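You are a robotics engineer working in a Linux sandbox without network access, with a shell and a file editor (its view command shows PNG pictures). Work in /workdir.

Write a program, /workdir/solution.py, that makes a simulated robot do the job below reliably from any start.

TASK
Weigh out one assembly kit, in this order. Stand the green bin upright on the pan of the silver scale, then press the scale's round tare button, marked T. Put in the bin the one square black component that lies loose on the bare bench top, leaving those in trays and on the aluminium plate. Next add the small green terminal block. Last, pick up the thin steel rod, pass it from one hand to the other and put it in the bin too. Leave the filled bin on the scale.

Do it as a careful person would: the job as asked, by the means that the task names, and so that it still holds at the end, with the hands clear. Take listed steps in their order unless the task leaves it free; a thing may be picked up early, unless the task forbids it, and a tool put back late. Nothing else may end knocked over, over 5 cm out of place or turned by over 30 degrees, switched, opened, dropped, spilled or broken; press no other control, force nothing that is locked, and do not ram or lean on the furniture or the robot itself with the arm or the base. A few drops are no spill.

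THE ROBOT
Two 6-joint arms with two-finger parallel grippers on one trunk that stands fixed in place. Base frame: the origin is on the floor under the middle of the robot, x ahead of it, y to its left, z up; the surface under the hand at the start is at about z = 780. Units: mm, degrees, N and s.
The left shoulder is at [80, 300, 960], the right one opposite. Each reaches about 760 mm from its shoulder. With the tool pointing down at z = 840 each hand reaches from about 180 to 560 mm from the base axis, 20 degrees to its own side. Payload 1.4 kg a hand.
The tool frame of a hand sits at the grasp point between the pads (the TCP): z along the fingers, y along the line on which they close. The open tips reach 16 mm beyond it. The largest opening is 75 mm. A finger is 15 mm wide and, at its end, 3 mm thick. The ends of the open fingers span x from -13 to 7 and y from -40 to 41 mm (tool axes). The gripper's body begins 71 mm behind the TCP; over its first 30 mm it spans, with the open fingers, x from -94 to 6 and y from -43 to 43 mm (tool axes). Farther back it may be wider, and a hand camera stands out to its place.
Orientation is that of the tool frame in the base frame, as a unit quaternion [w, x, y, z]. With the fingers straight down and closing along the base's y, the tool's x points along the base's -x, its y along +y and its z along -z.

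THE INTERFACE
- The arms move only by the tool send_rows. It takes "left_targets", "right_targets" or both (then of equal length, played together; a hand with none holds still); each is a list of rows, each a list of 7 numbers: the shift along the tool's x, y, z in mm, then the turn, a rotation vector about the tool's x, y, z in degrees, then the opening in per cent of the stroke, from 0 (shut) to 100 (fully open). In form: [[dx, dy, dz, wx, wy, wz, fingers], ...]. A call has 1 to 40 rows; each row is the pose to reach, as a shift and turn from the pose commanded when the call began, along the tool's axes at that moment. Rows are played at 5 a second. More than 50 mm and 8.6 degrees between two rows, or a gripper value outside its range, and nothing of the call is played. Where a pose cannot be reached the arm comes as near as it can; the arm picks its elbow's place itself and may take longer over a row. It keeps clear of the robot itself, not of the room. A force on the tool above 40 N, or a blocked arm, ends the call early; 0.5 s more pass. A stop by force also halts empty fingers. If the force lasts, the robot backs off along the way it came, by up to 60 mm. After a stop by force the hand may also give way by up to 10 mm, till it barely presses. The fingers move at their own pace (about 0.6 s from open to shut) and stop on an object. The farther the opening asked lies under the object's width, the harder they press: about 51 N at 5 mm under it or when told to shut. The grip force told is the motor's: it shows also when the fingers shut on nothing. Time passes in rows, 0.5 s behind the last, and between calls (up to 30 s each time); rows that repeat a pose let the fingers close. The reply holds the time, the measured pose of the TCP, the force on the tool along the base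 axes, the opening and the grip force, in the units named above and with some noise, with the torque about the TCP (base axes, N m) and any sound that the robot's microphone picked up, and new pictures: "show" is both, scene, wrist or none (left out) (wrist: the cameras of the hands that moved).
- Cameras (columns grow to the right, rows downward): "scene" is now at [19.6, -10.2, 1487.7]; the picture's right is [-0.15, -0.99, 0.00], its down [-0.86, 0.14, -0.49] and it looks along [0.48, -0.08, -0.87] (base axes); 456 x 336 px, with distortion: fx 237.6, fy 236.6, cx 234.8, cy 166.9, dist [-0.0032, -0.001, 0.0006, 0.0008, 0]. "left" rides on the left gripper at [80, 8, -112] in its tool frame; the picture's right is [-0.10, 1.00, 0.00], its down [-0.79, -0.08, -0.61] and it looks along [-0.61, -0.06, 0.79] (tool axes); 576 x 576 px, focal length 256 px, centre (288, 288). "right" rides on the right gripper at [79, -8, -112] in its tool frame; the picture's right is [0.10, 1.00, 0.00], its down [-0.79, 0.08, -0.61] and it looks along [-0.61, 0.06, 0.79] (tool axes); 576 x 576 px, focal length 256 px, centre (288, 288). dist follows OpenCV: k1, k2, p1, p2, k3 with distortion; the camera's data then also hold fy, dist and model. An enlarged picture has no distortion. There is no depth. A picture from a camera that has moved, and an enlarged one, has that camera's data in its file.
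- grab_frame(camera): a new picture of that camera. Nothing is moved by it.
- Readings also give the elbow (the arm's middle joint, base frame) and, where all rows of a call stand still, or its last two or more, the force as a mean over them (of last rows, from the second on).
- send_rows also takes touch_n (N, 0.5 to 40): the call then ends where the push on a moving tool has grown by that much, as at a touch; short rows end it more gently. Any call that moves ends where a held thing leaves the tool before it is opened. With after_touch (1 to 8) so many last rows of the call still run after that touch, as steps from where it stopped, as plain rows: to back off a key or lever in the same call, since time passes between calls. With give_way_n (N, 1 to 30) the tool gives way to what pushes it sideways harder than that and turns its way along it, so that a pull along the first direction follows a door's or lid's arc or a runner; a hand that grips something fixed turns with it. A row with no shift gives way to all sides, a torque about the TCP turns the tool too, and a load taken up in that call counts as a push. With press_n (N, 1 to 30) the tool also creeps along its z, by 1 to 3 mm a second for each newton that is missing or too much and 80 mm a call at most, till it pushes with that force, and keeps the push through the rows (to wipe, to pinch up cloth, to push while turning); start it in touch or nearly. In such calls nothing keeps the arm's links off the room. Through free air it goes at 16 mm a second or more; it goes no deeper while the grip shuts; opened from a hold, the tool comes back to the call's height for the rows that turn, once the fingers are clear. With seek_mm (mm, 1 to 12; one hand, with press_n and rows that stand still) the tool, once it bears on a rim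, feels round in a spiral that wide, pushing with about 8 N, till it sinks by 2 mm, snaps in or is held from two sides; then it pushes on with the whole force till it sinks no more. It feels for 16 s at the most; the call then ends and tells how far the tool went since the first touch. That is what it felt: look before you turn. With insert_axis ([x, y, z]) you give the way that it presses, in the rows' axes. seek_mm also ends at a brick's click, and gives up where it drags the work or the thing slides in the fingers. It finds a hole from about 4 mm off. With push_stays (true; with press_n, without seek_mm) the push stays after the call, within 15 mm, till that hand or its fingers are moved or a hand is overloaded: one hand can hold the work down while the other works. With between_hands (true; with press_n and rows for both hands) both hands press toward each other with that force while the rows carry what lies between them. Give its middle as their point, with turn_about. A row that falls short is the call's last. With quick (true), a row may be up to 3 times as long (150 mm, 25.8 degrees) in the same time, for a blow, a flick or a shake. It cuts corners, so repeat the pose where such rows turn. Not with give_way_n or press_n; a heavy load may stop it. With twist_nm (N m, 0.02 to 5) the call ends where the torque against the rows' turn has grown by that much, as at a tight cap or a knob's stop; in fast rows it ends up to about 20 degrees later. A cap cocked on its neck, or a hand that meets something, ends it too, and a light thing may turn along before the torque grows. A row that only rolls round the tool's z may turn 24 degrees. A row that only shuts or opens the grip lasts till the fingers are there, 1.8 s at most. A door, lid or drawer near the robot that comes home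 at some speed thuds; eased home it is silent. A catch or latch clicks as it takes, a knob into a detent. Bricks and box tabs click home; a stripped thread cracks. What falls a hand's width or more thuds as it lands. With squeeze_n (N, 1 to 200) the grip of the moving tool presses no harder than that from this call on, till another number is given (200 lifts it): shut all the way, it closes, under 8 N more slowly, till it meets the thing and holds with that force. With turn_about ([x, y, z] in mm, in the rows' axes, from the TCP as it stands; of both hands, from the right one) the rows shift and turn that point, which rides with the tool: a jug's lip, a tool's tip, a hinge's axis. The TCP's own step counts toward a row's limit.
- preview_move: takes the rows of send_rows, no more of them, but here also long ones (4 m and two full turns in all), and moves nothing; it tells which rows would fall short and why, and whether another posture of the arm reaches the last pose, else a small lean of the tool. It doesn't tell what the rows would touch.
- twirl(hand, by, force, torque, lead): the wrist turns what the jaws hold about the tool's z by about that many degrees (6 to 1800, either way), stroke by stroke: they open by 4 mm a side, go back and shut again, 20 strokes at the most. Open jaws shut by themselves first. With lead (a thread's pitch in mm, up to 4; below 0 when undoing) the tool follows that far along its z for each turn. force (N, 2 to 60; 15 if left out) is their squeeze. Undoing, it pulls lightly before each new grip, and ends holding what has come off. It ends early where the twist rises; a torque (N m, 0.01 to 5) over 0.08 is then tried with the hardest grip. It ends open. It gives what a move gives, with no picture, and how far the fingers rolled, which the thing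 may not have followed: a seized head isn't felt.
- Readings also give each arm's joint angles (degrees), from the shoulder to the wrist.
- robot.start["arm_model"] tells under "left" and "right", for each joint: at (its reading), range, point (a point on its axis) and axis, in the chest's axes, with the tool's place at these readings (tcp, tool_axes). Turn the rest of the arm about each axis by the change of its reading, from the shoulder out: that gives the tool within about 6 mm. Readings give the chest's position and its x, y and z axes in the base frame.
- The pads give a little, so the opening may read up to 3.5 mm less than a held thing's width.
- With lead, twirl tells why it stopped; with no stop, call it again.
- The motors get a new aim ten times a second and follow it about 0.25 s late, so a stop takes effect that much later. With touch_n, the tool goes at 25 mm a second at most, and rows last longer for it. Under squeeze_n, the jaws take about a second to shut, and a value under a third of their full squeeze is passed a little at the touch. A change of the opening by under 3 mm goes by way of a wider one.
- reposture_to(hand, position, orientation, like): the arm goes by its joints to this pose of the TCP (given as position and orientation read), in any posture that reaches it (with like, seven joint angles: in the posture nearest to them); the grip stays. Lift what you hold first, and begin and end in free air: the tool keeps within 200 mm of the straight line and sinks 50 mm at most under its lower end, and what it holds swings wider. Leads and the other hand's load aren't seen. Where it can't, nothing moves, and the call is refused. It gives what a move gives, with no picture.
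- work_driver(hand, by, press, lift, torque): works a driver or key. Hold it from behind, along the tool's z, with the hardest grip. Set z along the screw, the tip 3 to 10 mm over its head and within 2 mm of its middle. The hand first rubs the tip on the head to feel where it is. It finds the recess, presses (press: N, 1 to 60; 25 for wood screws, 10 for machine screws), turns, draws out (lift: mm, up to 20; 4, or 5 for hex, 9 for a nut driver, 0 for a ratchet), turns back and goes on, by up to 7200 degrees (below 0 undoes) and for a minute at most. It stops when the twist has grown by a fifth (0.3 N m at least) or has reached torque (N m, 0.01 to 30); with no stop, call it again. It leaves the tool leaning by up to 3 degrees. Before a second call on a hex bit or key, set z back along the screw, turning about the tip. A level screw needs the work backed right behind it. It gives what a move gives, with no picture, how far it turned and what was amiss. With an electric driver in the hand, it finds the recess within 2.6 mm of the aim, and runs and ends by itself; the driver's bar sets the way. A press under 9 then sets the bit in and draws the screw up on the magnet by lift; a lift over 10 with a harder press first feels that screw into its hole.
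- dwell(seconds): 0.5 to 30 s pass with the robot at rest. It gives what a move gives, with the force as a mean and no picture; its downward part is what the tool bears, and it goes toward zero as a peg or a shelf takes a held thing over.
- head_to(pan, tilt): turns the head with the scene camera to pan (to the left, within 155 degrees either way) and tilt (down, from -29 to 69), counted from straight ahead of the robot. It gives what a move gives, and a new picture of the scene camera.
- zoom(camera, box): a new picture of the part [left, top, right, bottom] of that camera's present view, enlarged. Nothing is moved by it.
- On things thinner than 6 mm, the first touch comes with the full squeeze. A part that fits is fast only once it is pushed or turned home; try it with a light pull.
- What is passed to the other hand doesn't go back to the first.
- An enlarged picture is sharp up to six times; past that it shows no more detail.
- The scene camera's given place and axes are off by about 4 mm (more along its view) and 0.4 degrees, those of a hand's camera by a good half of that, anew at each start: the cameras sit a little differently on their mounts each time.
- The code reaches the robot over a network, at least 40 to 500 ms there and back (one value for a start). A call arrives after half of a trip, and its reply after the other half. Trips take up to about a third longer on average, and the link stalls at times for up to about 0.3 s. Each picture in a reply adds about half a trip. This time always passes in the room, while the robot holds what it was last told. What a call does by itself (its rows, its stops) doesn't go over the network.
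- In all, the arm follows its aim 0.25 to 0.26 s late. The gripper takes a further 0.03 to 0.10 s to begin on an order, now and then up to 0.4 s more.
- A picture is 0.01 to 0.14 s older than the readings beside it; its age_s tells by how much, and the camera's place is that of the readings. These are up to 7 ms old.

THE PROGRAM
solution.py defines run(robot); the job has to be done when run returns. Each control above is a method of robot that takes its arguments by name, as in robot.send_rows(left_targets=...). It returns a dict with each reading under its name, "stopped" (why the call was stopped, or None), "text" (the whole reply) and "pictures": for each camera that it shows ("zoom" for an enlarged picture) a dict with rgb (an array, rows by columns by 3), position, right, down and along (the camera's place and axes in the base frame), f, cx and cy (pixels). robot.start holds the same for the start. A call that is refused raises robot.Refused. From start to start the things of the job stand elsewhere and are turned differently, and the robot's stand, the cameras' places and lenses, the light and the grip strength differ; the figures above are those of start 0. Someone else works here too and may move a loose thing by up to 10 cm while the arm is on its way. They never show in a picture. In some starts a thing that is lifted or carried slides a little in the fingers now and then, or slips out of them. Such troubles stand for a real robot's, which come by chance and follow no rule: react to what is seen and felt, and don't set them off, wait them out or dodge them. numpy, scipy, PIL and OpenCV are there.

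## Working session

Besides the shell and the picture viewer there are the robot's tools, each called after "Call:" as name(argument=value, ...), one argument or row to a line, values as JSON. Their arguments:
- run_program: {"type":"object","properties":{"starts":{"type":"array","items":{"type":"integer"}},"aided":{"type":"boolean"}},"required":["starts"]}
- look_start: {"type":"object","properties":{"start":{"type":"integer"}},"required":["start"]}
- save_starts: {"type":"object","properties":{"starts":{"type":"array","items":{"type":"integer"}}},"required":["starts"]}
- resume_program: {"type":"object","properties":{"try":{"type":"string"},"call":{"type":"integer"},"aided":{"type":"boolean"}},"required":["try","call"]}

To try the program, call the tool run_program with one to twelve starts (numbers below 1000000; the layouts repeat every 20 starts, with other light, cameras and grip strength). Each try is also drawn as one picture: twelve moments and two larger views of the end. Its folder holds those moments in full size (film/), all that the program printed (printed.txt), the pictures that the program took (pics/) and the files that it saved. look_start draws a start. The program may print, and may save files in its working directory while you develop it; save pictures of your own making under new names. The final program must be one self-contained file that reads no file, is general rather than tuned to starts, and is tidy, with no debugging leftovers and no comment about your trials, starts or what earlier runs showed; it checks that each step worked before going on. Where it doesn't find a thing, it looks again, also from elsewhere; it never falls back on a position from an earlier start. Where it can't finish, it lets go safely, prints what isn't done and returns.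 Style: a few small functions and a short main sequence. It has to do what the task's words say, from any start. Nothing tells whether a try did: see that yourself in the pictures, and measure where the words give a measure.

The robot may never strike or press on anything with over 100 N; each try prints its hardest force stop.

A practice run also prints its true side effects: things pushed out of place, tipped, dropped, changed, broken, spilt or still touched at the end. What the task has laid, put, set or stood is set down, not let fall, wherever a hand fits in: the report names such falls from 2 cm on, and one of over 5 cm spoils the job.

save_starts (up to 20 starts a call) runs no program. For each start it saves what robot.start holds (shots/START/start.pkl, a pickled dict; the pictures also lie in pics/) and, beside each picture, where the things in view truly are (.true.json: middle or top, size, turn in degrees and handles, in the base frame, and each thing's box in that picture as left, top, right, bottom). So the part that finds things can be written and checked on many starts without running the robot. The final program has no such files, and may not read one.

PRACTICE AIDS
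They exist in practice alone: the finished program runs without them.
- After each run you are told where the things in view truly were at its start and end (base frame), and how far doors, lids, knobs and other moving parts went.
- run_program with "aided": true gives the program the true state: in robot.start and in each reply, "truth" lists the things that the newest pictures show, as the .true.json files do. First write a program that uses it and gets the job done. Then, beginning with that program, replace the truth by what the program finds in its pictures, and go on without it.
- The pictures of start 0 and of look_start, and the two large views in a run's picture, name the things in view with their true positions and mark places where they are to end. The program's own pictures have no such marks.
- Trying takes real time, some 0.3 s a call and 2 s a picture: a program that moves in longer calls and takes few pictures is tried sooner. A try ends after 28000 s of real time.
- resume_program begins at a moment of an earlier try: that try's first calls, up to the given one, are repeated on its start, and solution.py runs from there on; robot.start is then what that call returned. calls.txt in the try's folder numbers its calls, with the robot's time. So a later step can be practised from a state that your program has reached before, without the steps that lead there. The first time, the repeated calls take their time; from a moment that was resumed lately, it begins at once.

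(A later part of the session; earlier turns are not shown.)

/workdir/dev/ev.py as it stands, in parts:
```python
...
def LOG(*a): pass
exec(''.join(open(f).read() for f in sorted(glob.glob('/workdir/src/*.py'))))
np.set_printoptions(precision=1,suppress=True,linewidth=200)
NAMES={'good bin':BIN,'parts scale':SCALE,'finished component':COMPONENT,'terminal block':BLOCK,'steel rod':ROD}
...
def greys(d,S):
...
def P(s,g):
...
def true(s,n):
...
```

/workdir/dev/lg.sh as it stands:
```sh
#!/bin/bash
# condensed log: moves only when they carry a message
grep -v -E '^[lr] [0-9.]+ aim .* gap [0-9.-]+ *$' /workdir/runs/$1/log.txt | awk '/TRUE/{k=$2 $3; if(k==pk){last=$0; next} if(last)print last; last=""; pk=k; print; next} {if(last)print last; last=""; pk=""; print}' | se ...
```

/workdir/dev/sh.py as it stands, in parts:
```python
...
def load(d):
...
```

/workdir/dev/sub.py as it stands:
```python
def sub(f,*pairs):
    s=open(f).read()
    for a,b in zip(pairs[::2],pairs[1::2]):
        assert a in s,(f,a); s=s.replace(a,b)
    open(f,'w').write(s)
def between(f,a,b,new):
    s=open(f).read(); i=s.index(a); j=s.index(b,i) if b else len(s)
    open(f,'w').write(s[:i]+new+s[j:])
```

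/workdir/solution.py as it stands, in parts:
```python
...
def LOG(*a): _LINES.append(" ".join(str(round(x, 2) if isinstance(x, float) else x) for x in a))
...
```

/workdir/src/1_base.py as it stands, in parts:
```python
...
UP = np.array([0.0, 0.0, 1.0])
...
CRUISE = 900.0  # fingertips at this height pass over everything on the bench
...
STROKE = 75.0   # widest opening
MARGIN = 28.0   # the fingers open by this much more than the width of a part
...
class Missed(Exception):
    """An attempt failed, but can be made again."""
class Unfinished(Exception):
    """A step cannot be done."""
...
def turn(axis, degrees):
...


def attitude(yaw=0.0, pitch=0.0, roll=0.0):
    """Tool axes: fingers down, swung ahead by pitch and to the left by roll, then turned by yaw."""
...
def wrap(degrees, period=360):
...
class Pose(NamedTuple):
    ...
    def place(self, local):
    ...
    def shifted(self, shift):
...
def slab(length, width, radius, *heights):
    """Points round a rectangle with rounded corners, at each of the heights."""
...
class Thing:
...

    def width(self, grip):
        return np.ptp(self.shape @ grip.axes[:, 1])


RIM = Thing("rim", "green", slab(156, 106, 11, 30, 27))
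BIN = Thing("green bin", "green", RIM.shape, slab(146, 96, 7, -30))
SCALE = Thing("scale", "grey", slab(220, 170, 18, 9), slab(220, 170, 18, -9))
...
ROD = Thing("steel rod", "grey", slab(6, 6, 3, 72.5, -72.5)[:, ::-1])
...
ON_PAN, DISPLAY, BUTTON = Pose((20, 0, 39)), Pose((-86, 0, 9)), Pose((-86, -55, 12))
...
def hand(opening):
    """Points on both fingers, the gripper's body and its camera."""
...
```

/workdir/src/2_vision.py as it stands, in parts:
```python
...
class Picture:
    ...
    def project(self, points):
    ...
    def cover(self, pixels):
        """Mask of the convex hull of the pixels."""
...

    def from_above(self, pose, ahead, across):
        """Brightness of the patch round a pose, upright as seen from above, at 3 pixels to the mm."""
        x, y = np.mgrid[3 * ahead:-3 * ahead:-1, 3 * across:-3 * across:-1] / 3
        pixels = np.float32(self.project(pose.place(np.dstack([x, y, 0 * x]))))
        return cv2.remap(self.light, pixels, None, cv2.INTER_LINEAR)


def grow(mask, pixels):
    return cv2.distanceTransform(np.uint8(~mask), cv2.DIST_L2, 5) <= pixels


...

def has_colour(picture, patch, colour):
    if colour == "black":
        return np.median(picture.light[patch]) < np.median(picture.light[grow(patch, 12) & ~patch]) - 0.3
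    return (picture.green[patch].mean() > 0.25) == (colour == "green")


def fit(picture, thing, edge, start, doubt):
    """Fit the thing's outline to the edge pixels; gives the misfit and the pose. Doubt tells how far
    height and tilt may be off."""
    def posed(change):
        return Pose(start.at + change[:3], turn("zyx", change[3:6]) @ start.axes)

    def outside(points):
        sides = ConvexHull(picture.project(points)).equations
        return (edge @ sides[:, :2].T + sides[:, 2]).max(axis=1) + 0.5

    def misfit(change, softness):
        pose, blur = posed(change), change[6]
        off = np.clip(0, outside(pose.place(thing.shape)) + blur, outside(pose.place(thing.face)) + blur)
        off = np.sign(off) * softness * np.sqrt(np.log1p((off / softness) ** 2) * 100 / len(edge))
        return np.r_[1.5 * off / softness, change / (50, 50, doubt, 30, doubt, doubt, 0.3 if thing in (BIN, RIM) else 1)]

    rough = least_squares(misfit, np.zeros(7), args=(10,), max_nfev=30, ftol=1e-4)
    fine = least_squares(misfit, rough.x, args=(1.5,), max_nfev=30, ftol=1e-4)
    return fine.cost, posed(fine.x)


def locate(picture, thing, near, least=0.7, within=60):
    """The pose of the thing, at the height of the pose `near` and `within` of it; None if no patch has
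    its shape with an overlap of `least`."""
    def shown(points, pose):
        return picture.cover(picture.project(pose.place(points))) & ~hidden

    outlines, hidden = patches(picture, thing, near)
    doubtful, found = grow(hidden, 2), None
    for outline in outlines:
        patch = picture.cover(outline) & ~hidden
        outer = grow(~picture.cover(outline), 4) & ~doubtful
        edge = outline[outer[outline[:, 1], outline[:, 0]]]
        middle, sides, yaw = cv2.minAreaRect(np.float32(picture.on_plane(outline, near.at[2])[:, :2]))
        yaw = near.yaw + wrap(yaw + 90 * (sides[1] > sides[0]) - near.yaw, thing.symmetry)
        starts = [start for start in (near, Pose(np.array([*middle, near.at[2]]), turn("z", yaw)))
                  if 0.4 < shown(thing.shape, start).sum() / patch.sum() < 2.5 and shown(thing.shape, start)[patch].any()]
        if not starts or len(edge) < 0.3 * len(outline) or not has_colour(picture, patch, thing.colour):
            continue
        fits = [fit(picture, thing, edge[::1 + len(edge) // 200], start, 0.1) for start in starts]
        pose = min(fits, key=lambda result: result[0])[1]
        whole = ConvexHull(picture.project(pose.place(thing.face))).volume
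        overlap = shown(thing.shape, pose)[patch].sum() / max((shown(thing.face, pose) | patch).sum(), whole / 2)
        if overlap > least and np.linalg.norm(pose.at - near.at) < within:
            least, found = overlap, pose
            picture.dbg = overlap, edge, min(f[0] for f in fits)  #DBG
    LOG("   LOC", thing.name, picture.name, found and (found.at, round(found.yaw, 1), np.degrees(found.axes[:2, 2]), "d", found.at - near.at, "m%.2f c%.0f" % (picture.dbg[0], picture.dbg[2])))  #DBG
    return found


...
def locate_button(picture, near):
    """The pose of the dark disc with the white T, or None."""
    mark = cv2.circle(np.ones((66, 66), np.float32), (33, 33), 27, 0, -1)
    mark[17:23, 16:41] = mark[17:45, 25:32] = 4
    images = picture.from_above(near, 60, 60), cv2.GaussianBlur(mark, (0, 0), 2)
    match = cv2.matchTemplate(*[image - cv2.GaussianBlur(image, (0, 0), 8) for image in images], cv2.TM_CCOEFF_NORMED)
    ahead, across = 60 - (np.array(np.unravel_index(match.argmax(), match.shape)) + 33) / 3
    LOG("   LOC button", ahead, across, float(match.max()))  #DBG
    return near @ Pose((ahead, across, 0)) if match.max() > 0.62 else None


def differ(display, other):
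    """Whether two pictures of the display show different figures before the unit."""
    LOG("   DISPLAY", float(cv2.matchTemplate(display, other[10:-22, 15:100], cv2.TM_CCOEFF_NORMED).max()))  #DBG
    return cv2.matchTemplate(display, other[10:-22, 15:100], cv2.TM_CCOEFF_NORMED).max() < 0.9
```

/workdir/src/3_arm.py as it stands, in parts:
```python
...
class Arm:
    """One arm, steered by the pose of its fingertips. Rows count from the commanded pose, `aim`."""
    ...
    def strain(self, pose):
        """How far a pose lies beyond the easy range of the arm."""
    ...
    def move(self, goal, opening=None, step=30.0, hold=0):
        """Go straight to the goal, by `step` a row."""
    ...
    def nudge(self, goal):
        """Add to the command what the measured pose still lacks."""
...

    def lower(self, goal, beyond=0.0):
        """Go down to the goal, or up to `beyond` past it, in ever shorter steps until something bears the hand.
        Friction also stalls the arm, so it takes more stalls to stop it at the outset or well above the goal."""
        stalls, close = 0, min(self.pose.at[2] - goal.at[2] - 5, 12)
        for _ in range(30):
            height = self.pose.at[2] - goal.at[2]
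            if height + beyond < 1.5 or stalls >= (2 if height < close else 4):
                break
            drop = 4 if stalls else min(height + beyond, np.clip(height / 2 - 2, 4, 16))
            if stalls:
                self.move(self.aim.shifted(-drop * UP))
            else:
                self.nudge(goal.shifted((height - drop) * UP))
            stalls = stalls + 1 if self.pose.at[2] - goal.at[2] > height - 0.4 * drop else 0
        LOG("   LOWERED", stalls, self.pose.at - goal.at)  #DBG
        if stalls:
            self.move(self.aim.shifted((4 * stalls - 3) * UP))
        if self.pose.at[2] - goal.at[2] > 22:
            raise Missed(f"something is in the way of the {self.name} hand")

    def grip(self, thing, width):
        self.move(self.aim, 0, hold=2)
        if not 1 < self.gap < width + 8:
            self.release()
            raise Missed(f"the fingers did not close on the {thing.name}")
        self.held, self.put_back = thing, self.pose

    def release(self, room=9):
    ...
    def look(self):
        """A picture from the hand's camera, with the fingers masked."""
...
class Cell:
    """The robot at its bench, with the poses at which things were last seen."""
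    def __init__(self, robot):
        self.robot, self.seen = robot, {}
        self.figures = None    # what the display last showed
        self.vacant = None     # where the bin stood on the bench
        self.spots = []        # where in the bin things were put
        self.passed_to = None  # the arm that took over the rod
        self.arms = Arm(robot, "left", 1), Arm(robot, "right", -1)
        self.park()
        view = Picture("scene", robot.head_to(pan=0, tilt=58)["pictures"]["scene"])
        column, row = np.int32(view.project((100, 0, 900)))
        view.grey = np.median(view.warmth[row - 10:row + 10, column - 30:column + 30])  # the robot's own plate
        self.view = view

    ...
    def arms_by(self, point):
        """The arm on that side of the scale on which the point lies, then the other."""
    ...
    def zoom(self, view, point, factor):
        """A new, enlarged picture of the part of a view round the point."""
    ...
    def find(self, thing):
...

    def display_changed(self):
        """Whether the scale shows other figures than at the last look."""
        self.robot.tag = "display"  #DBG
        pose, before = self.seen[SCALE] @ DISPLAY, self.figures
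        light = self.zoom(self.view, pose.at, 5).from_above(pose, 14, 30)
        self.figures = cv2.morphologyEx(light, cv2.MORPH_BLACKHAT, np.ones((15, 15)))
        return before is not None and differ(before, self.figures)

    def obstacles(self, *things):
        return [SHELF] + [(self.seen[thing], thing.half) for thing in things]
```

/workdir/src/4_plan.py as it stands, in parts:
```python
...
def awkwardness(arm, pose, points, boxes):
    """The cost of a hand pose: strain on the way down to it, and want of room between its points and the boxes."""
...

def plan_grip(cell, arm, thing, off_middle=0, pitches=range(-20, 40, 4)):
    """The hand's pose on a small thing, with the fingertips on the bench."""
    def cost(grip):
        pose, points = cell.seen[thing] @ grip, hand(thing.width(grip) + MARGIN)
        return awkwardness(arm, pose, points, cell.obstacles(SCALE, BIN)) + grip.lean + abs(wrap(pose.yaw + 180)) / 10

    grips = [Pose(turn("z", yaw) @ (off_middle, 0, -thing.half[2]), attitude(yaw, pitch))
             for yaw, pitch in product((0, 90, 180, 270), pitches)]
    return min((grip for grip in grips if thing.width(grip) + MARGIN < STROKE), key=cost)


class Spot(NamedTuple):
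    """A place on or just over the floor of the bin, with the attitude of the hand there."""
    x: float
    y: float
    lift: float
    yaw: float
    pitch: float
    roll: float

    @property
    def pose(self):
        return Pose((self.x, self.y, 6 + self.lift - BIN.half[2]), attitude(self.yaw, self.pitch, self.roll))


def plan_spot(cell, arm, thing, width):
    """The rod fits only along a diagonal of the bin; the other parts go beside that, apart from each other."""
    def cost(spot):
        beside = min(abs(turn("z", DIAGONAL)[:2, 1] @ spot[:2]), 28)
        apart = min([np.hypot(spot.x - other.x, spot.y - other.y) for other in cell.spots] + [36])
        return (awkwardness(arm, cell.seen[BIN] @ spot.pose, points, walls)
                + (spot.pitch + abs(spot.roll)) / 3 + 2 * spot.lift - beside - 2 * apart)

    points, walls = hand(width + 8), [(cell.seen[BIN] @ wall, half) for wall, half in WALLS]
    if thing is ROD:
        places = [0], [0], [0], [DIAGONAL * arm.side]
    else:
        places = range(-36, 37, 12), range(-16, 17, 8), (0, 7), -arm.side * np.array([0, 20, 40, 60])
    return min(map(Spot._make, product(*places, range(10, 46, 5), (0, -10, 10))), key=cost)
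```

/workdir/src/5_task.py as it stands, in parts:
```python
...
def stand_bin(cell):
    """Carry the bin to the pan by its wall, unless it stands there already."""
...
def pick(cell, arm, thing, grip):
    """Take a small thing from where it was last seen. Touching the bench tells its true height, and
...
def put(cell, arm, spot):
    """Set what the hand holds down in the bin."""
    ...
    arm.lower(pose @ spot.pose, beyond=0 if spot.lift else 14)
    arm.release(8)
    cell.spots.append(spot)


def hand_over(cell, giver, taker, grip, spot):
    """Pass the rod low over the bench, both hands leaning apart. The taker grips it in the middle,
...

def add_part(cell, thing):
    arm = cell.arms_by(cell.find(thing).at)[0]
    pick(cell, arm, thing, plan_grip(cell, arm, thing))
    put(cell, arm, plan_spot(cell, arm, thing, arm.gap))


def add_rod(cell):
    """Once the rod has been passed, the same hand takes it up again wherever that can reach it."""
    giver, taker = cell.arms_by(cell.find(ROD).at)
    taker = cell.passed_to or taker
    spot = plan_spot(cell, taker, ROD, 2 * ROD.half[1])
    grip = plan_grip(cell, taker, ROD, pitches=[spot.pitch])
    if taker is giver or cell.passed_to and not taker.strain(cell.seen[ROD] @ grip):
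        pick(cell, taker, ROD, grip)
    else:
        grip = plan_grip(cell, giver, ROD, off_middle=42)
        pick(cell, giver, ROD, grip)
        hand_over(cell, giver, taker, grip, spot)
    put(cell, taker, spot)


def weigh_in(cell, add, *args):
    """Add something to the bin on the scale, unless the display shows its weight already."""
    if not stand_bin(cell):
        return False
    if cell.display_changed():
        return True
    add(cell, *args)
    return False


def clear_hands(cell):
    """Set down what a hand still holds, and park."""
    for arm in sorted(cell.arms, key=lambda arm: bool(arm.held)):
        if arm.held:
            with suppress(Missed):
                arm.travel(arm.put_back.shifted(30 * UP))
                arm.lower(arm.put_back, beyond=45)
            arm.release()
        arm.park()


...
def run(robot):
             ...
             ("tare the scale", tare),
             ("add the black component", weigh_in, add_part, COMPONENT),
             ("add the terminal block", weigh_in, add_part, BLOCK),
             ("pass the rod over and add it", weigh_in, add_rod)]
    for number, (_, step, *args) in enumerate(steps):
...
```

View /workdir/dev/m.png

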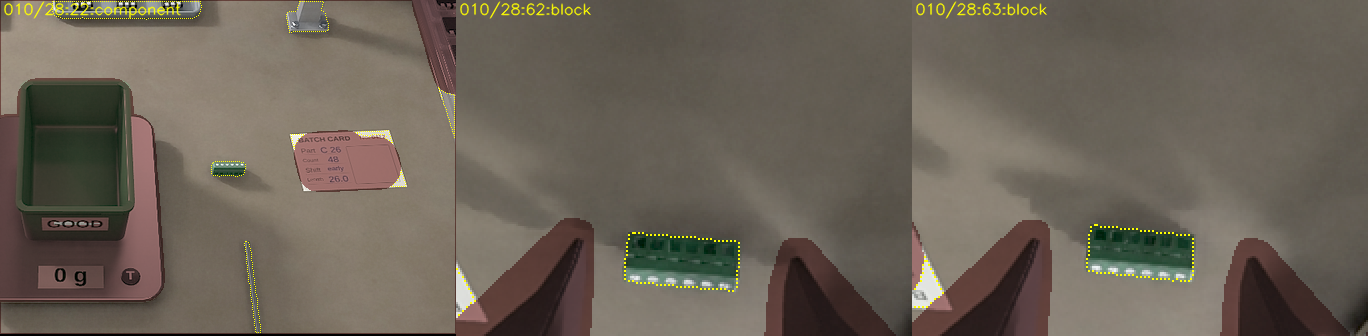

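```bash
cd /workdir/dev; cat > lag.py <<'E'
import re,glob,numpy as np,sys
np.set_printoptions(precision=1,suppress=True,linewidth=200)
free=[];fin=[]
for f in sorted(glob.glob('/workdir/runs/009*/log.txt')+glob.glob('/workdir/runs/01*/log.txt')):
    seq=[]
    for l in open(f):
        m=re.match(r'[lr] \S+ aim \[(.*?)\] err \[(.*?)\]',l)
        if m: a=float(m[1].split()[2]); e=float(m[2].split()[2]); seq.append((a+e,e))
        elif 'LOWERED' in l:
            if seq:
                z=seq[-1][0]; fr=[e for p,e in seq[-8:] if p>z+4]
                if fr: free.append(max(fr))
                if l.split()[1]!='0': fin.append(seq[-1][1])
            seq=[]
        elif 'PIC' in l: seq=[]
print('free',np.percentile(free,[0,10,50,90,97,99,100]),'final',np.percentile(fin,[0,3,10,50,90,100]),len(free))
E
python3 lag.py; cat > t10.py <<'E'
from ev import *
R={}
for d in sorted(glob.glob('/workdir/runs/009*')+glob.glob('/workdir/runs/010*')):
    S=load(d); g=greys(d,S)
    for n,th in list(NAMES.items())[2:]:
        for k in('find ','pick '):
            s=[s for s in S if s['tag']==k+th.name][-1]; p=P(s,g); q=locate(p,th,Pose(np.array([*true(s,n).at[:2],780+th.half[2]]),true(s,n).axes))
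            if q is None: print('none',d,s['i']); continue
            patch=p.cover(p.dbg[1])&~p.hidden
            R.setdefault(k+th.name,[]).append([100*p.green[patch].mean(),100*p.dbg[0],p.dbg[2],100*(np.median(p.light[patch])-np.median(p.light[grow(patch,12)&~patch]))])
for k,v in R.items(): print(k,'green,overlap,cost,dark',np.min(v,0),np.max(v,0))
E
python3 t10.py
```

```text
free [-10.1   2.2   5.3   8.2   9.1  10.5  12.4] final [-3.3  0.5  5.4 11.8 16.  19.1] 229
find black component green,overlap,cost,dark [  0.   82.5   4.4 -99.5] [  0.   95.1  17.2 -82.6]
pick black component green,overlap,cost,dark [   0.    85.     6.1 -100.6] [  0.   97.3  43.8 -77.4]
find terminal block green,overlap,cost,dark [ 54.7  85.2   3.  -56.5] [88.2 98.4 11.9 -2.6]
pick terminal block green,overlap,cost,dark [  68.6   77.7    6.  -106.8] [84.7 96.4 52.5 -2.8]
find steel rod green,overlap,cost,dark [  0.   77.    4.7 -19. ] [ 0.  94.6 10.2 -3.6]
pick steel rod green,overlap,cost,dark [ 0.  86.6  5.4 -8.5] [ 0.  97.3 13.1 -0.4]
```

```bash
cd /workdir/dev && python3 - <<'E'
from sub import *
B,V,A,P,T=['/workdir/src/'+n for n in('1_base.py','2_vision.py','3_arm.py','4_plan.py','5_task.py')]
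between(V,'def has_colour','def fit(','''def colour_of(picture, patch):
    if picture.green[patch].mean() > 0.25:
        return "green"
    darker = np.median(picture.light[grow(patch, 12) & ~patch]) - np.median(picture.light[patch])
    return "black" if darker > 0.5 else "grey"


''')
sub(V,'not has_colour(picture, patch, thing.colour)','colour_of(picture, patch) != thing.colour')
between(V,'    def from_above','def grow','''    def from_above(self, image, pose, ahead, across):
        """The part of an image round a pose, upright as seen from above, at 3 pixels to the mm."""
        x, y = np.mgrid[3 * ahead:-3 * ahead:-1, 3 * across:-3 * across:-1] / 3
        pixels = np.float32(self.project(pose.place(np.dstack([x, y, 0 * x]))))
        return cv2.remap(np.float32(image), pixels, None, cv2.INTER_LINEAR, borderMode=cv2.BORDER_REPLICATE)


''')
sub(V,'picture.from_above(near, 60, 60)','picture.from_above(picture.light, near, 60, 60)')
between(V,'def differ',None,'''def figures_differ(before, after, scale):
    """Whether two pictures of the scale show different figures on its display."""
    old, new = (cv2.morphologyEx(picture.from_above(picture.light, scale @ DISPLAY, 14, 30),
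                                 cv2.MORPH_BLACKHAT, np.ones((15, 15))) for picture in (before, after))
    LOG("   DISPLAY", float(cv2.matchTemplate(old, new[10:-22, 15:100], cv2.TM_CCOEFF_NORMED).max()))  #DBG
    return cv2.matchTemplate(old, new[10:-22, 15:100], cv2.TM_CCOEFF_NORMED).max() < 0.9


def landed_beside(before, after, scale, bin_pose):
    """Whether two pictures of the scale differ anywhere but on the display and in the mouth of the bin."""
    mouth, display = bin_pose.place(slab(148, 98, 6, 30)), (scale @ DISPLAY).place(slab(28, 64, 1, 0))
    elsewhere = ~(after.cover(after.project(mouth)) | after.cover(after.project(display)))
    old, new, counts = (picture.from_above(image, scale, 130, 90)
                        for picture, image in ((before, before.light), (after, after.light), (after, elsewhere)))
    LOG("   BESIDE", float(cv2.blur(np.abs(new - old) * counts, (15, 15)).max()))  #DBG
    return cv2.blur(np.abs(new - old) * counts, (15, 15)).max() > 0.3


''')
between(A,'    def lower(self','    def grip(self','''    def lower(self, goal, beyond=0.0):
        """Go down to the goal, or up to `beyond` past it, in ever shorter steps until something bears the
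        hand: it then stalls, and trails its command by more than friction would make it."""
        stalls = 0
        for _ in range(35):
            height, lag = self.pose.at[2] - goal.at[2], self.pose.at[2] - self.aim.at[2]
            if height + beyond < 1.5 or stalls == 7 or stalls >= 2 and lag > (11 if height < 12 else 17):
                break
            drop = 4 if stalls else min(height + beyond, np.clip(height / 2 - 2, 4, 16))
            if stalls:
                self.move(self.aim.shifted(-drop * UP))
            else:
                self.nudge(goal.shifted((height - drop) * UP))
            stalls = stalls + 1 if self.pose.at[2] - goal.at[2] > height - 0.4 * drop else 0
        LOG("   LOWERED", stalls, self.pose.at - goal.at, lag)  #DBG
        if stalls >= 2:
            self.move(self.aim.shifted(np.clip(lag - 7, 4, 4 * stalls) * UP))
        if self.pose.at[2] - goal.at[2] > 22:
            raise Missed(f"something is in the way of the {self.name} hand")

''')
between(A,'    def display_changed','    def obstacles','''    def display_changed(self):
        """Whether the scale shows other figures than at the last look."""
        self.robot.tag = "display"  #DBG
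        before, self.scale_picture = self.scale_picture, self.zoom(self.view, self.seen[SCALE].at + 20 * UP, 4.5)
        return bool(before) and figures_differ(before, self.scale_picture, self.seen[SCALE])

''')
between(A,'        self.figures = None','        self.arms = ','''        self.scale_picture = None  # the last look at the scale
        self.vacant = None         # where the bin stood on the bench
        self.spots = {}            # where in the bin each thing was set down
        self.passed_to = None      # the arm that took over the rod
''')
sub(P,'for other in cell.spots]','for other in cell.spots.values()]','def plan_spot(cell, arm, thing, width):','def plan_spot(cell, arm, thing, width):',
 'def plan_grip(cell, arm, thing, off_middle=0, pitches=range(-20, 40, 4)):\n    """The hand\'s pose on a small thing, with the fingertips on the bench."""\n    def cost(grip):\n',
 'def plan_grip(cell, arm, thing, pitches, off_middle=0):\n    """The hand\'s pose on a small thing, with the fingertips on the bench. Earlier pitches are preferred."""\n    def cost(rank, grip):\n')
between(P,'def plan_grip','class Spot','''def plan_grip(cell, arm, thing, wanted=0, pitches=range(-20, 40, 4), off_middle=0):
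    """The hand's pose on a small thing, with the fingertips on the bench and a pitch near the one wanted."""
    choices = []
    for yaw, pitch in product((0, 90, 180, 270), pitches):
        grip = Pose(turn("z", yaw) @ (off_middle, 0, -thing.half[2]), attitude(yaw, pitch))
        pose = cell.seen[thing] @ grip
        if np.ptp(thing.shape @ grip.axes[:, 1]) < thing.width + 1:
            cost = awkwardness(arm, pose, hand(thing.width + MARGIN), cell.obstacles(SCALE, BIN))
            choices.append((cost + abs(pitch - wanted) + abs(wrap(pose.yaw + 180)) / 10, grip))
    return min(choices, key=lambda choice: choice[0])[1]


''')
sub(P,'def plan_spot(cell, arm, thing, width):','def plan_spot(cell, arm, thing):','hand(width + 8)','hand(thing.width + 7)')
sub(B,'''

    def width(self, grip):
        return np.ptp(self.shape @ grip.axes[:, 1])
''','''
        self.width = 2 * self.half[0 if 2 * self.half[0] + MARGIN < STROKE else 1]  # the most that fingers close on
''')
sub(T,'thing.width(grip)','thing.width','''    arm.release(8)
    cell.spots.append(spot)
''','''    cell.spots[arm.held] = spot
    arm.release(8)
''')
between(T,'def add_part','def clear_hands','''def add_part(cell, thing):
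    """The part is taken at about the pitch that the hand needs in the bin, so that it is set down level."""
    arm = cell.arms_by(cell.find(thing).at)[0]
    spot = plan_spot(cell, arm, thing)
    pick(cell, arm, thing, plan_grip(cell, arm, thing, wanted=min(spot.pitch - 7, 24)))
    put(cell, arm, spot)


def add_rod(cell):
    """Once the rod has been passed, the same hand takes it up again wherever that can reach it."""
    giver, taker = cell.arms_by(cell.find(ROD).at)
    taker = cell.passed_to or taker
    spot = plan_spot(cell, taker, ROD)
    grip = plan_grip(cell, taker, ROD, pitches=[spot.pitch])
    if taker is giver or cell.passed_to and not taker.strain(cell.seen[ROD] @ grip):
        pick(cell, taker, ROD, grip)
    else:
        grip = plan_grip(cell, giver, ROD, off_middle=42)
        pick(cell, giver, ROD, grip)
        hand_over(cell, giver, taker, grip, spot)
    put(cell, taker, spot)


def add(cell, thing):
    """Add the thing to the bin on the scale, unless the display shows its weight already."""
    before = cell.scale_picture
    if not stand_bin(cell):
        return False
    if cell.display_changed():
        LOG("   beside?", landed_beside(before, cell.scale_picture, cell.seen[SCALE], cell.seen[BIN]))  #DBG
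        if thing not in cell.spots and landed_beside(before, cell.scale_picture, cell.seen[SCALE], cell.seen[BIN]):
            raise Unfinished(f"the {thing.name} fell on the scale outside the bin")
        return True
    if thing is ROD:
        add_rod(cell)
    else:
        add_part(cell, thing)
    return False


''')
sub(T,'weigh_in, add_part, ','add, ','weigh_in, add_rod','add, ROD')
E
cat > fault.py <<'E'
_F = set()
def _drop(arm):
    LOG("FAULT drop", arm.held.name); held, arm.held = arm.held, None
    arm.move(arm.aim, 70, hold=3); arm.held = held; arm.move(arm.aim.shifted(40 * UP * (held is BIN)), hold=1); arm.move(arm.aim, 0, hold=4)
def _once(k):
    if k in _F: _F.remove(k); return True
_rise, _steer, _look, _settle = Arm.rise, steer, Cell.lookouts, Arm.settle
def rise(arm, h):
    _rise(arm, h)
    if arm.held and h >= CRUISE and _once("rise " + arm.held.name): _drop(arm)
def settle(arm, goal, *a, **k):
    if arm.held is BIN and np.linalg.norm(goal.at - arm.pose.at) > 100 and _once("midway"):
        arm.move(Pose(0.45 * arm.pose.at + 0.55 * goal.at, goal.axes)); _drop(arm)
    _settle(arm, goal, *a, **k)
def steer(arm, *a):
    if arm.held and _once("over " + arm.held.name): _drop(arm)
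    if arm.held and _once("beside " + arm.held.name):
        arm.move(arm.aim.shifted((-20, 76 * arm.side, 0))); _drop(arm)
    if arm.held and _once("askew " + arm.held.name):
        arm.move(Pose(arm.aim.at + (0, 20, -10), turn("z", -25) @ arm.aim.axes)); _drop(arm)
    if arm.held and _once("miss " + arm.held.name): raise Missed("FAULT")
    return _steer(arm, *a)
def lookouts(cell, thing):
    blind = _once("blind " + thing.name)
    for l in _look(cell, thing):
        if not blind or l[0] is not cell.view: yield l
Arm.rise, Cell.lookouts, Arm.settle = rise, lookouts, settle
_run2 = run
def run(robot):
    pan = tuple(int(v) for v in [t for t in robot.start["truth"] if t["name"] == "parts scale pan"][0]["top"][:2])
    _F.update({(388, -100): ["blind black component", "blind terminal block", "blind steel rod"],
               (438, -50): ["rise black component", "over terminal block", "rise steel rod"],
               (488, 50): ["midway", "rise terminal block", "askew steel rod"],
               (488, 0): ["over black component", "miss steel rod"],
               (438, 0): ["beside black component"],
               (538, 0): ["rise black component", "rise terminal block", "over steel rod"]}.get(pan, []))
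    print(sorted(_F)); _run2(robot)
E
./build.sh; cat fault.py >> ../solution.py; python3 -m pyflakes ../solution.py 2>&1 | head
```

```text
814 solution.py
python3.13: No module named pyflakes
```

Call:
run_program(
  starts=[45,20,24,26,9,28],
  aided=true,
)

```text
start 45: the program ran to its end; ended at 205 s after 180 calls; force stops 0; side effects: none; picture: runs/011_start45/film.png
truly, at the start (base frame, mm): good bin middle [350.0, 100.0, 810.0], turned -90.0 degrees; parts scale pan top [388.0, -100.0, 798.0], turned -90.0 degrees; parts scale tare button middle [284.0, -155.0, 799.0], slid to -0.0 (shut 0.0, open 2.0); finished component middle [210.0, 60.0, 783.0], turned -90.0 degrees; terminal block middle [420.0, -260.0, 787.0], turned -90.0 degrees; steel rod middle [260.0, -270.0, 783.0], turned -90.0 degrees; parts scale middle [370.0, -100.0, 789.0], turned -90.0 degrees; reject bin middle [560.0, 290.0, 810.0], turned -90.0 degrees; batch card middle [435.0, -385.0, 780.0], turned -87.0 degrees
truly, at the end (base frame, mm): good bin middle [391.0, -103.0, 828.0], turned -91.0 degrees; parts scale pan top [388.0, -100.0, 798.0], turned -90.0 degrees; parts scale tare button middle [284.0, -155.0, 799.0], slid to -0.0 (shut 0.0, open 2.0); finished component middle [188.0, -2.0, 783.0], turned -92.0 degrees; terminal block middle [420.0, -260.0, 787.0], turned -90.0 degrees; steel rod middle [260.0, -270.0, 783.0], turned -90.0 degrees; batch card middle [435.0, -385.0, 780.0], turned -87.0 degrees; finished component middle [558.0, -525.0, 807.0], turned -89.0 degrees; finished component middle [515.0, -591.0, 790.0], turned -89.0 degrees; upper front blister tray middle [536.0, -591.0, 805.0], turned -90.0 degrees;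 reject bin middle [560.0, 290.0, 810.0], turned -90.0 degrees; blister tray middle [536.0, -591.0, 788.0], turned -90.0 degrees; finished component middle [558.0, -591.0, 807.0], turned -88.0 degrees; finished component middle [601.0, -525.0, 807.0], turned -90.0 degrees; parts scale middle [370.0, -100.0, 789.0], turned -90.0 degrees; finished component middle [601.0, -558.0, 807.0], turned -89.0 degrees
truly, parts that move: parts scale tare button slides from 0 (shut) to 2 (open) mm: -0 at the start, -0 to 2 on the way, -0 at the end; second near bristle tips slides from 0 (shut) to 28 (open) mm: -0 at the start, -0 to -0 on the way, -0 at the end; first near bristle tuft turns from 0 (shut) to 50 (open) degrees: 0 at the start, 0 to 0 on the way, 0 at the end; first near bristle tips slides from 0 (shut) to 28 (open) mm: -0 at the start, -0 to -0 on the way, -0 at the end; first left bristle tuft turns from 0 (shut) to 50 (open) degrees: 0 at the start, 0 to 0 on the way, 0 at the end; first left bristle tips slides from 0 (shut) to 28 (open) mm: -0 at the start, -0 to -0 on the way, -0 at the end
['blind black component', 'blind steel rod', 'blind terminal block']
Trying again: the left hand does not see its target where it was.
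Trying again: the left hand does not see its target where it was.
Trying again: the left hand does not see its target where it was.
Trying again: the left hand does not see its target where it was.
Trying again: the left hand does not see its target where it was.
Trying again: the left hand does not see its target where it was.
Trying again: the left hand does not see its target where it was.
Trying again: the left hand does not see its target where it was.
Stopped, as no attempt was seen to work. Not done: add the black component; add the terminal block; pass the rod over and add it.

start 20: the program ran to its end; ended at 365 s after 375 calls; force stops 0; side effects: terminal block was dropped, not set down; terminal block was let fall 9 cm into its place; picture: runs/011_start20/film.png
truly, at the start (base frame, mm): good bin middle [400.0, 150.0, 810.0], turned -90.0 degrees; parts scale pan top [438.0, -50.0, 798.0], turned -90.0 degrees; parts scale tare button middle [334.0, -105.0, 799.0], slid to -0.0 (shut 0.0, open 2.0); finished component middle [260.0, 110.0, 783.0], turned -90.0 degrees; terminal block middle [470.0, -210.0, 787.0], turned -90.0 degrees; steel rod middle [310.0, -220.0, 783.0], turned -90.0 degrees; parts scale middle [420.0, -50.0, 789.0], turned -90.0 degrees; reject bin middle [610.0, 340.0, 810.0], turned -90.0 degrees; batch card middle [485.0, -335.0, 780.0], turned -87.0 degrees
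truly, at the end (base frame, mm): good bin middle [443.0, -57.0, 828.0], turned -89.0 degrees; parts scale pan top [438.0, -50.0, 798.0], turned -90.0 degrees; parts scale tare button middle [334.0, -105.0, 799.0], slid to -0.0 (shut 0.0, open 2.0); finished component middle [407.0, -57.0, 805.0], turned -91.0 degrees; terminal block middle [502.0, -58.0, 807.0], turned -76.0 degrees; steel rod middle [445.0, -50.0, 805.0], turned -118.0 degrees; batch card middle [485.0, -335.0, 780.0], turned -87.0 degrees; finished component middle [565.0, -541.0, 790.0], turned -89.0 degrees; upper front blister tray middle [586.0, -541.0, 805.0], turned -90.0 degrees; finished component middle [608.0, -475.0, 807.0], turned -89.0 degrees; blister tray middle [586.0, -541.0, 788.0], turned -90.0 degrees; finished component middle [608.0, -541.0, 807.0], turned -88.0 degrees; reject bin middle [610.0, 340.0, 810.0], turned -90.0 degrees; finished component middle [651.0, -475.0, 807.0], turned -90.0 degrees; hex key middle [475.0, -740.0, 782.0], turned -75.0 degrees; finished component middle [651.0, -508.0, 807.0], turned -89.0 degrees
truly, parts that move: parts scale tare button slides from 0 (shut) to 2 (open) mm: -0 at the start, -0 to 2 on the way, -0 at the end; first near bristle tips slides from 0 (shut) to 28 (open) mm: -0 at the start, -0 to -0 on the way, -0 at the end; first near bristle tuft turns from 0 (shut) to 50 (open) degrees: 0 at the start, 0 to 0 on the way, 0 at the end; first left bristle tuft turns from 0 (shut) to 50 (open) degrees: 0 at the start, 0 to 0 on the way, 0 at the end; first left bristle tips slides from 0 (shut) to 28 (open) mm: -0 at the start, -0 to -0 on the way, -0 at the end; second near bristle tips slides from 0 (shut) to 28 (open) mm: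 -0 at the start, -0 to -0 on the way, -0 at the end; second near bristle tuft turns from 0 (shut) to 50 (open) degrees: -0 at the start, -0 to -0 on the way, -0 at the end
['over terminal block', 'rise black component', 'rise steel rod']
Trying again: the black component slipped out of the fingers.
Trying again: the terminal block slipped out of the fingers.
Trying again: the steel rod slipped out of the fingers.
The kit is weighed out.

start 24: the program ran to its end; ended at 285 s after 293 calls; force stops 0; side effects: steel rod was dropped, not set down; steel rod was let fall 7 cm into its place; picture: runs/011_start24/film.png
truly, at the start (base frame, mm): good bin middle [450.0, 250.0, 810.0], turned -90.0 degrees; parts scale pan top [488.0, 50.0, 798.0], turned -90.0 degrees; parts scale tare button middle [384.0, -5.0, 799.0], slid to -0.0 (shut 0.0, open 2.0); finished component middle [310.0, 210.0, 783.0], turned -90.0 degrees; terminal block middle [520.0, -110.0, 787.0], turned -90.0 degrees; steel rod middle [360.0, -120.0, 783.0], turned -90.0 degrees; batch card middle [535.0, -235.0, 780.0], turned -87.0 degrees; finished component middle [658.0, -375.0, 807.0], turned -89.0 degrees; upper front blister tray middle [637.0, -441.0, 805.0], turned -90.0 degrees; blister tray middle [637.0, -441.0, 788.0], turned -90.0 degrees; finished component middle [701.0, -375.0, 807.0], turned -90.0 degrees; finished component middle [701.0, -408.0, 807.0], turned -89.0 degrees; finished component middle [701.0, -408.0, 790.0], turned -92.0 degrees; finished component middle [744.0, -374.0, 807.0], turned -90.0 degrees; parts scale middle [470.0, 50.0, 789.0], turned -90.0 degrees; finished component middle [744.0, -407.0, 807.0], turned -89.0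 degrees
truly, at the end (base frame, mm): good bin middle [489.0, 46.0, 828.0], turned -90.0 degrees; parts scale pan top [488.0, 50.0, 798.0], turned -90.0 degrees; parts scale tare button middle [384.0, -5.0, 799.0], slid to -0.0 (shut 0.0, open 2.0); finished component middle [457.0, 42.0, 805.0], turned -92.0 degrees; terminal block middle [526.0, 52.0, 809.0], turned -33.0 degrees; steel rod middle [489.0, 49.0, 805.0], turned 57.0 degrees; batch card middle [535.0, -235.0, 780.0], turned -87.0 degrees; hex key middle [525.0, -640.0, 782.0], turned -75.0 degrees; finished component middle [615.0, -441.0, 790.0], turned -89.0 degrees; upper front blister tray middle [637.0, -441.0, 805.0], turned -90.0 degrees; blister tray middle [637.0, -441.0, 788.0], turned -90.0 degrees; finished component middle [658.0, -441.0, 807.0], turned -88.0 degrees; finished component middle [658.0, -375.0, 807.0], turned -89.0 degrees; reject bin middle [660.0, 440.0, 810.0], turned -90.0 degrees
truly, parts that move: parts scale tare button slides from 0 (shut) to 2 (open) mm: -0 at the start, -0 to 2 on the way, -0 at the end; second near bristle tuft turns from 0 (shut) to 50 (open) degrees: -0 at the start, -0 to -0 on the way, -0 at the end; second near bristle tips slides from 0 (shut) to 28 (open) mm: -0 at the start, -0 to -0 on the way, -0 at the end; first near bristle tips slides from 0 (shut) to 28 (open) mm: -0 at the start, -0 to -0 on the way, -0 at the end; first near bristle tuft turns from 0 (shut) to 50 (open) degrees: 0 at the start, 0 to 0 on the way, 0 at the end; first left bristle tuft turns from 0 (shut) to 50 (open) degrees: 0 at the start, 0 to 0 on the way, 0 at the end; first left bristle tips slides from 0 (shut) to 28 (open) mm: -0 at the start, -0 to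 -0 on the way, -0 at the end
['askew steel rod', 'midway', 'rise terminal block']
Trying again: the green bin slipped out of the fingers.
Trying again: the terminal block slipped out of the fingers.
Trying again: the steel rod slipped out of the fingers.
The kit is weighed out.

start 26: the program ran to its end; ended at 373 s after 301 calls; force stops 0; side effects: part loose was dropped, not set down; finished component was let fall 8 cm into its place; picture: runs/011_start26/film.png
truly, at the start (base frame, mm): good bin middle [450.0, 200.0, 810.0], turned -90.0 degrees; parts scale pan top [488.0, 0.0, 798.0], turned -90.0 degrees; parts scale tare button middle [384.0, -55.0, 799.0], slid to -0.0 (shut 0.0, open 2.0); finished component middle [310.0, 160.0, 783.0], turned -90.0 degrees; terminal block middle [520.0, -160.0, 787.0], turned -90.0 degrees; steel rod middle [360.0, -170.0, 783.0], turned -90.0 degrees; batch card middle [535.0, -285.0, 780.0], turned -87.0 degrees; finished component middle [615.0, -491.0, 790.0], turned -89.0 degrees; upper front blister tray middle [637.0, -491.0, 805.0], turned -90.0 degrees; blister tray middle [637.0, -491.0, 788.0], turned -90.0 degrees; parts scale middle [470.0, 0.0, 789.0], turned -90.0 degrees; finished component middle [701.0, -425.0, 807.0], turned -90.0 degrees; second near bristle tuft middle [764.0, -288.0, 895.0], turned to -0.0 degrees (shut 0.0, open 50.0); first near bristle tuft middle [764.0, -256.0, 895.0], turned to 0.0 degrees (shut 0.0, open 50.0); second near bristle tips middle [764.0, -288.0, 927.0], slid to -0.0 (shut 0.0, open 28.0); first near bristle tips middle [764.0, -256.0, 927.0], slid to -0.0 (shut 0.0, open 28.0)
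truly, at the end (base frame, mm): good bin middle [492.0, 1.0, 828.0], turned -91.0 degrees; parts scale pan top [488.0, 0.0, 798.0], turned -90.0 degrees; parts scale tare button middle [384.0, -55.0, 799.0], slid to -0.0 (shut 0.0, open 2.0); finished component middle [469.0, -37.0, 814.0], turned -87.0 degrees; terminal block middle [454.0, -2.0, 809.0], turned -91.0 degrees; steel rod middle [497.0, 3.0, 805.0], turned 58.0 degrees; batch card middle [535.0, -285.0, 780.0], turned -87.0 degrees; finished component middle [615.0, -491.0, 790.0], turned -89.0 degrees; upper front blister tray middle [637.0, -491.0, 805.0], turned -90.0 degrees; hex key middle [525.0, -690.0, 782.0], turned -75.0 degrees; blister tray middle [637.0, -491.0, 788.0], turned -90.0 degrees; finished component middle [658.0, -425.0, 807.0], turned -89.0 degrees; finished component middle [658.0, -491.0, 807.0], turned -88.0 degrees; reject bin middle [660.0, 390.0, 810.0], turned -90.0 degrees
truly, parts that move: parts scale tare button slides from 0 (shut) to 2 (open) mm: -0 at the start, -0 to 2 on the way, -0 at the end; second near bristle tuft turns from 0 (shut) to 50 (open) degrees: -0 at the start, -0 to -0 on the way, -0 at the end; first near bristle tuft turns from 0 (shut) to 50 (open) degrees: 0 at the start, 0 to 0 on the way, 0 at the end; second near bristle tips slides from 0 (shut) to 28 (open) mm: -0 at the start, -0 to -0 on the way, -0 at the end; first near bristle tips slides from 0 (shut) to 28 (open) mm: -0 at the start, -0 to -0 on the way, -0 at the end; first left bristle tips slides from 0 (shut) to 28 (open) mm: -0 at the start, -0 to -0 on the way, -0 at the end; first left bristle tuft turns from 0 (shut) to 50 (open) degrees: 0 at the start, 0 to 0 on the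 way, 0 at the end
['miss steel rod', 'over black component']
Trying again: the black component slipped out of the fingers.
Trying again: the right hand does not see its target where it was.
Trying again: FAULT.
The kit is weighed out.

start 9: the program ran to its end; ended at 139 s after 107 calls; force stops 0; side effects: none; picture: runs/011_start9/film.png
truly, at the start (base frame, mm): good bin middle [400.0, 200.0, 810.0], turned -90.0 degrees; parts scale pan top [438.0, 0.0, 798.0], turned -90.0 degrees; parts scale tare button middle [334.0, -55.0, 799.0], slid to -0.0 (shut 0.0, open 2.0); finished component middle [260.0, 160.0, 783.0], turned -90.0 degrees; terminal block middle [470.0, -160.0, 787.0], turned -90.0 degrees; steel rod middle [310.0, -170.0, 783.0], turned -90.0 degrees; batch card middle [485.0, -285.0, 780.0], turned -87.0 degrees; finished component middle [565.0, -491.0, 790.0], turned -89.0 degrees; upper front blister tray middle [587.0, -491.0, 805.0], turned -90.0 degrees; blister tray middle [587.0, -491.0, 788.0], turned -90.0 degrees; finished component middle [608.0, -491.0, 807.0], turned -88.0 degrees; second near bristle tuft middle [714.0, -288.0, 895.0], turned to -0.0 degrees (shut 0.0, open 50.0); parts scale middle [420.0, 0.0, 789.0], turned -90.0 degrees; second near bristle tips middle [714.0, -288.0, 927.0], slid to -0.0 (shut 0.0, open 28.0); first near bristle tuft middle [714.0, -256.0, 895.0], turned to 0.0 degrees (shut 0.0, open 50.0); first near bristle tips middle [714.0, -256.0, 927.0], slid to -0.0 (shut 0.0, open 28.0)
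truly, at the end (base frame, mm): good bin middle [440.0, 3.0, 828.0], turned -90.0 degrees; parts scale pan top [438.0, 0.0, 798.0], turned -90.0 degrees; parts scale tare button middle [334.0, -55.0, 799.0], slid to -0.0 (shut 0.0, open 2.0); finished component middle [260.0, 160.0, 783.0], turned -90.0 degrees; terminal block middle [470.0, -160.0, 787.0], turned -90.0 degrees; steel rod middle [310.0, -170.0, 783.0], turned -90.0 degrees; batch card middle [485.0, -285.0, 780.0], turned -87.0 degrees; finished component middle [565.0, -491.0, 790.0], turned -89.0 degrees; upper front blister tray middle [587.0, -491.0, 805.0], turned -90.0 degrees; blister tray middle [587.0, -491.0, 788.0], turned -90.0 degrees; finished component middle [608.0, -425.0, 807.0], turned -89.0 degrees; finished component middle [608.0, -491.0, 807.0], turned -88.0 degrees; hex key middle [475.0, -690.0, 782.0], turned -75.0 degrees; reject bin middle [610.0, 390.0, 810.0], turned -90.0 degrees; finished component middle [651.0, -425.0, 807.0], turned -90.0 degrees; finished component middle [651.0, -458.0, 807.0], turned -89.0 degrees
truly, parts that move: parts scale tare button slides from 0 (shut) to 2 (open) mm: -0 at the start, -0 to 2 on the way, -0 at the end; second near bristle tuft turns from 0 (shut) to 50 (open) degrees: -0 at the start, -0 to -0 on the way, -0 at the end; second near bristle tips slides from 0 (shut) to 28 (open) mm: -0 at the start, -0 to -0 on the way, -0 at the end; first near bristle tuft turns from 0 (shut) to 50 (open) degrees: 0 at the start, 0 to 0 on the way, 0 at the end; first near bristle tips slides from 0 (shut) to 28 (open) mm: -0 at the start, -0 to -0 on the way, -0 at the end; first left bristle tuft turns from 0 (shut) to 50 (open) degrees: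 0 at the start, 0 to 0 on the way, 0 at the end; first left bristle tips slides from 0 (shut) to 28 (open) mm: -0 at the start, -0 to -0 on the way, -0 at the end
['beside black component']
Stopped, as the black component fell on the scale outside the bin. Not done: add the black component; add the terminal block; pass the rod over and add it.

start 28: the program ran to its end; ended at 252 s after 280 calls; force stops 0; side effects: none; picture: runs/011_start28/film.png
truly, at the start (base frame, mm): good bin middle [500.0, 200.0, 810.0], turned -90.0 degrees; parts scale pan top [538.0, 0.0, 798.0], turned -90.0 degrees; parts scale tare button middle [434.0, -55.0, 799.0], slid to -0.0 (shut 0.0, open 2.0); finished component middle [360.0, 160.0, 783.0], turned -90.0 degrees; terminal block middle [570.0, -160.0, 787.0], turned -90.0 degrees; steel rod middle [410.0, -170.0, 783.0], turned -90.0 degrees; batch card middle [585.0, -285.0, 780.0], turned -87.0 degrees; parts scale middle [520.0, 0.0, 789.0], turned -90.0 degrees; upper front blister tray middle [687.0, -491.0, 805.0], turned -90.0 degrees; blister tray middle [687.0, -491.0, 788.0], turned -90.0 degrees; second near bristle tuft middle [814.0, -288.0, 895.0], turned to -0.0 degrees (shut 0.0, open 50.0); first near bristle tuft middle [814.0, -256.0, 895.0], turned to 0.0 degrees (shut 0.0, open 50.0); second near bristle tips middle [814.0, -288.0, 927.0], slid to -0.0 (shut 0.0, open 28.0); first near bristle tips middle [814.0, -256.0, 927.0], slid to -0.0 (shut 0.0, open 28.0); finished component middle [751.0, -524.0, 807.0], turned -91.0 degrees; first left bristle tuft middle [833.0, -231.0, 896.0], turned to 0.0 degrees (shut 0.0, open 50.0)
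truly, at the end (base frame, mm): good bin middle [544.0, -7.0, 828.0], turned -91.0 degrees; parts scale pan top [538.0, 0.0, 798.0], turned -90.0 degrees; parts scale tare button middle [434.0, -55.0, 799.0], slid to -0.0 (shut 0.0, open 2.0); finished component middle [360.0, 160.0, 783.0], turned -90.0 degrees; terminal block middle [570.0, -160.0, 787.0], turned -90.0 degrees; steel rod middle [410.0, -170.0, 783.0], turned -90.0 degrees; batch card middle [585.0, -285.0, 780.0], turned -87.0 degrees
truly, parts that move: parts scale tare button slides from 0 (shut) to 2 (open) mm: -0 at the start, -0 to 2 on the way, -0 at the end; second near bristle tuft turns from 0 (shut) to 50 (open) degrees: -0 at the start, -0 to -0 on the way, -0 at the end; first near bristle tuft turns from 0 (shut) to 50 (open) degrees: 0 at the start, 0 to 0 on the way, 0 at the end; second near bristle tips slides from 0 (shut) to 28 (open) mm: -0 at the start, -0 to -0 on the way, -0 at the end; first near bristle tips slides from 0 (shut) to 28 (open) mm: -0 at the start, -0 to -0 on the way, -0 at the end; first left bristle tuft turns from 0 (shut) to 50 (open) degrees: 0 at the start, 0 to 0 on the way, 0 at the end; first left bristle tips slides from 0 (shut) to 28 (open) mm: -0 at the start, -0 to -0 on the way, -0 at the end
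['over steel rod', 'rise black component', 'rise terminal block']
Trying again: the black component is not between the fingers.
Trying again: the black component is not between the fingers.
Trying again: the black component is not between the fingers.
Trying again: the black component is not between the fingers.
Trying again: the black component is not between the fingers.
Trying again: the black component is not between the fingers.
Trying again: the black component is not between the fingers.
Trying again: the black component is not between the fingers.
Stopped, as no attempt was seen to work. Not done: add the black component; add the terminal block; pass the rod over and add it.
```

```bash
cd /workdir; dev/lg.sh 011_start9 140 | tail -19; echo; dev/lg.sh 011_start28 140 | grep -m1 -B8 MISSED; echo; dev/lg.sh 011_start45 170 | grep -v -E 'scale scene|DISPLAY|bin scene' | grep -m2 -B10 MISSED; grep -h -E "DISPLAY" runs/011*/log.txt | awk '{printf "%s ",$2}'; echo;  grep -h -E "BESIDE" runs/011*/log.txt | awk '{printf "%s ",$2}'
```

```text
 #16 LOC scale scene [418.4 -0.7 789. ] -0.0 d [-0.3 -0.4 -0. ] m0.93 c3
 #17 LOC scale scene [418.2 -0.7 789. ] 0.0 [0.1 -0. ] d [-0.2 -0. -0. ] m0.94 c6
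 #18 LOC green bin scene [414. 37.3 810. ] 8.3 d [-25.9 43.3 0. ] m0.93 c41
 #19 LOC green bin scene [403. 36.2 828. ] 8.3 d [-11. -1.1 0. ] m0.97 c21
 #20 LOC rim [402. 49.5 820.8] 5.1 [2.9 -4.3] d [-1. 13.3 -7.2] [7 8 8 8 12 77 79 100 133 139 151 159]
 #21 LOC rim [402.5 49.7 820.4] 5.2 [3.2 -4.3] d [-0.9 2.5 -0.3] [17 18 18 18 18 20 21 56 58 62 78 140]
 LOWERED 0 [0.5 -0.8 -1.3] 3.81
 TRUE good bin [403.0 41.0 829.0] -82.0 1
 TRUE good bin [439.0 4.0 830.0] -90.0 1
 LOWERED 3 [0.5 -1.3 -2.8] 12.33
STEP add black component
 #22 LOC scale scene [418.8 -0.4 789. ] 0.1 d [0.6 0.3 -0. ] m0.98 c5
 #23 LOC scale scene [418.5 -0.4 789. ] 0.2 [0.1 -0. ] d [-0.3 0. -0. ] m0.98 c8
 #24 LOC green bin scene [451.9 2.4 810. ] -0.2 d [48.9 -33.7 0. ] m0.95 c26
 #25 LOC green bin scene [439.4 2.4 828. ] -0.3 d [-12.4 -0. 0. ] m0.98 c8
 #26 DISPLAY 0.79
 BESIDE 1.1
 beside? True
 BESIDE 1.1

 #21 LOC black component scene None
 #22 LOC black component scene [366.2 160.3 783. ] -0.2 d [-33.8 -19.7 -0. ] m0.85 c5
 #23 LOC black component scene [366.4 160.4 783. ] 0.9 d [0.1 0.1 -0. ] m0.92 c7
 #24 LOC black component left [359.3 161. 783. ] 2.4 d [-7.1 0.6 -0. ] m0.91 c4
 #25 LOC black component left [359.3 160.6 783. ] 2.6 d [-0. -0.3 -0. ] m0.90 c4
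 LOWERED 2 [0.2 -0.1 -0.1] 12.04
 #26 LOC black component left None
 OFF inf
MISSED the black component is not between the fingers

 #22 LOC black component left None
 #23 LOC black component left None
 #24 LOC black component left None
 #25
 #26 LOC black component left None
 #27 LOC black component left [222.1 73.3 783. ] -1.5 d [-177.9 -6.7 -0. ] m0.93 c3
 #28 LOC black component left [220.6 73.6 783. ] -0.3 d [-1.5 0.4 0. ] m0.96 c16
 TRUE finished component [198.0 26.0 783.0] -90.0 0
 TRUE finished component [188.0 -2.0 783.0] -92.0 0
 #29 LOC black component left None
MISSED the left hand does not see its target where it was
STEP add black component
 #35 LOC black component scene [184.5 -3.4 783. ] -1.5 d [-36.1 -77.1 -0. ] m0.67 c4
 #36 LOC black component scene [184.8 -3.4 783. ] -2.3 d [0.3 0. -0. ] m0.79 c7
 SHORT
 SHORT
 SHORT
 SHORT
 #37 LOC black component left None
MISSED the left hand does not see its target where it was
0.76 1.0 1.0 0.64 1.0 0.34 1.0 1.0 0.49 0.78 1.0 0.63 1.0 1.0 0.37 0.99 0.51 0.8 0.99 0.69 1.0 0.59 1.0 1.0 1.0 0.61 0.78 1.0 1.0 1.0 1.0 1.0 1.0 1.0 1.0 0.78 1.0 1.0 1.0 1.0 1.0 1.0 1.0 1.0 0.59 0.79 
0.83 0.23 0.23 1.0 0.09 0.1 0.28 0.28 0.09 0.09 0.6 0.33 1.1 1.1 
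```

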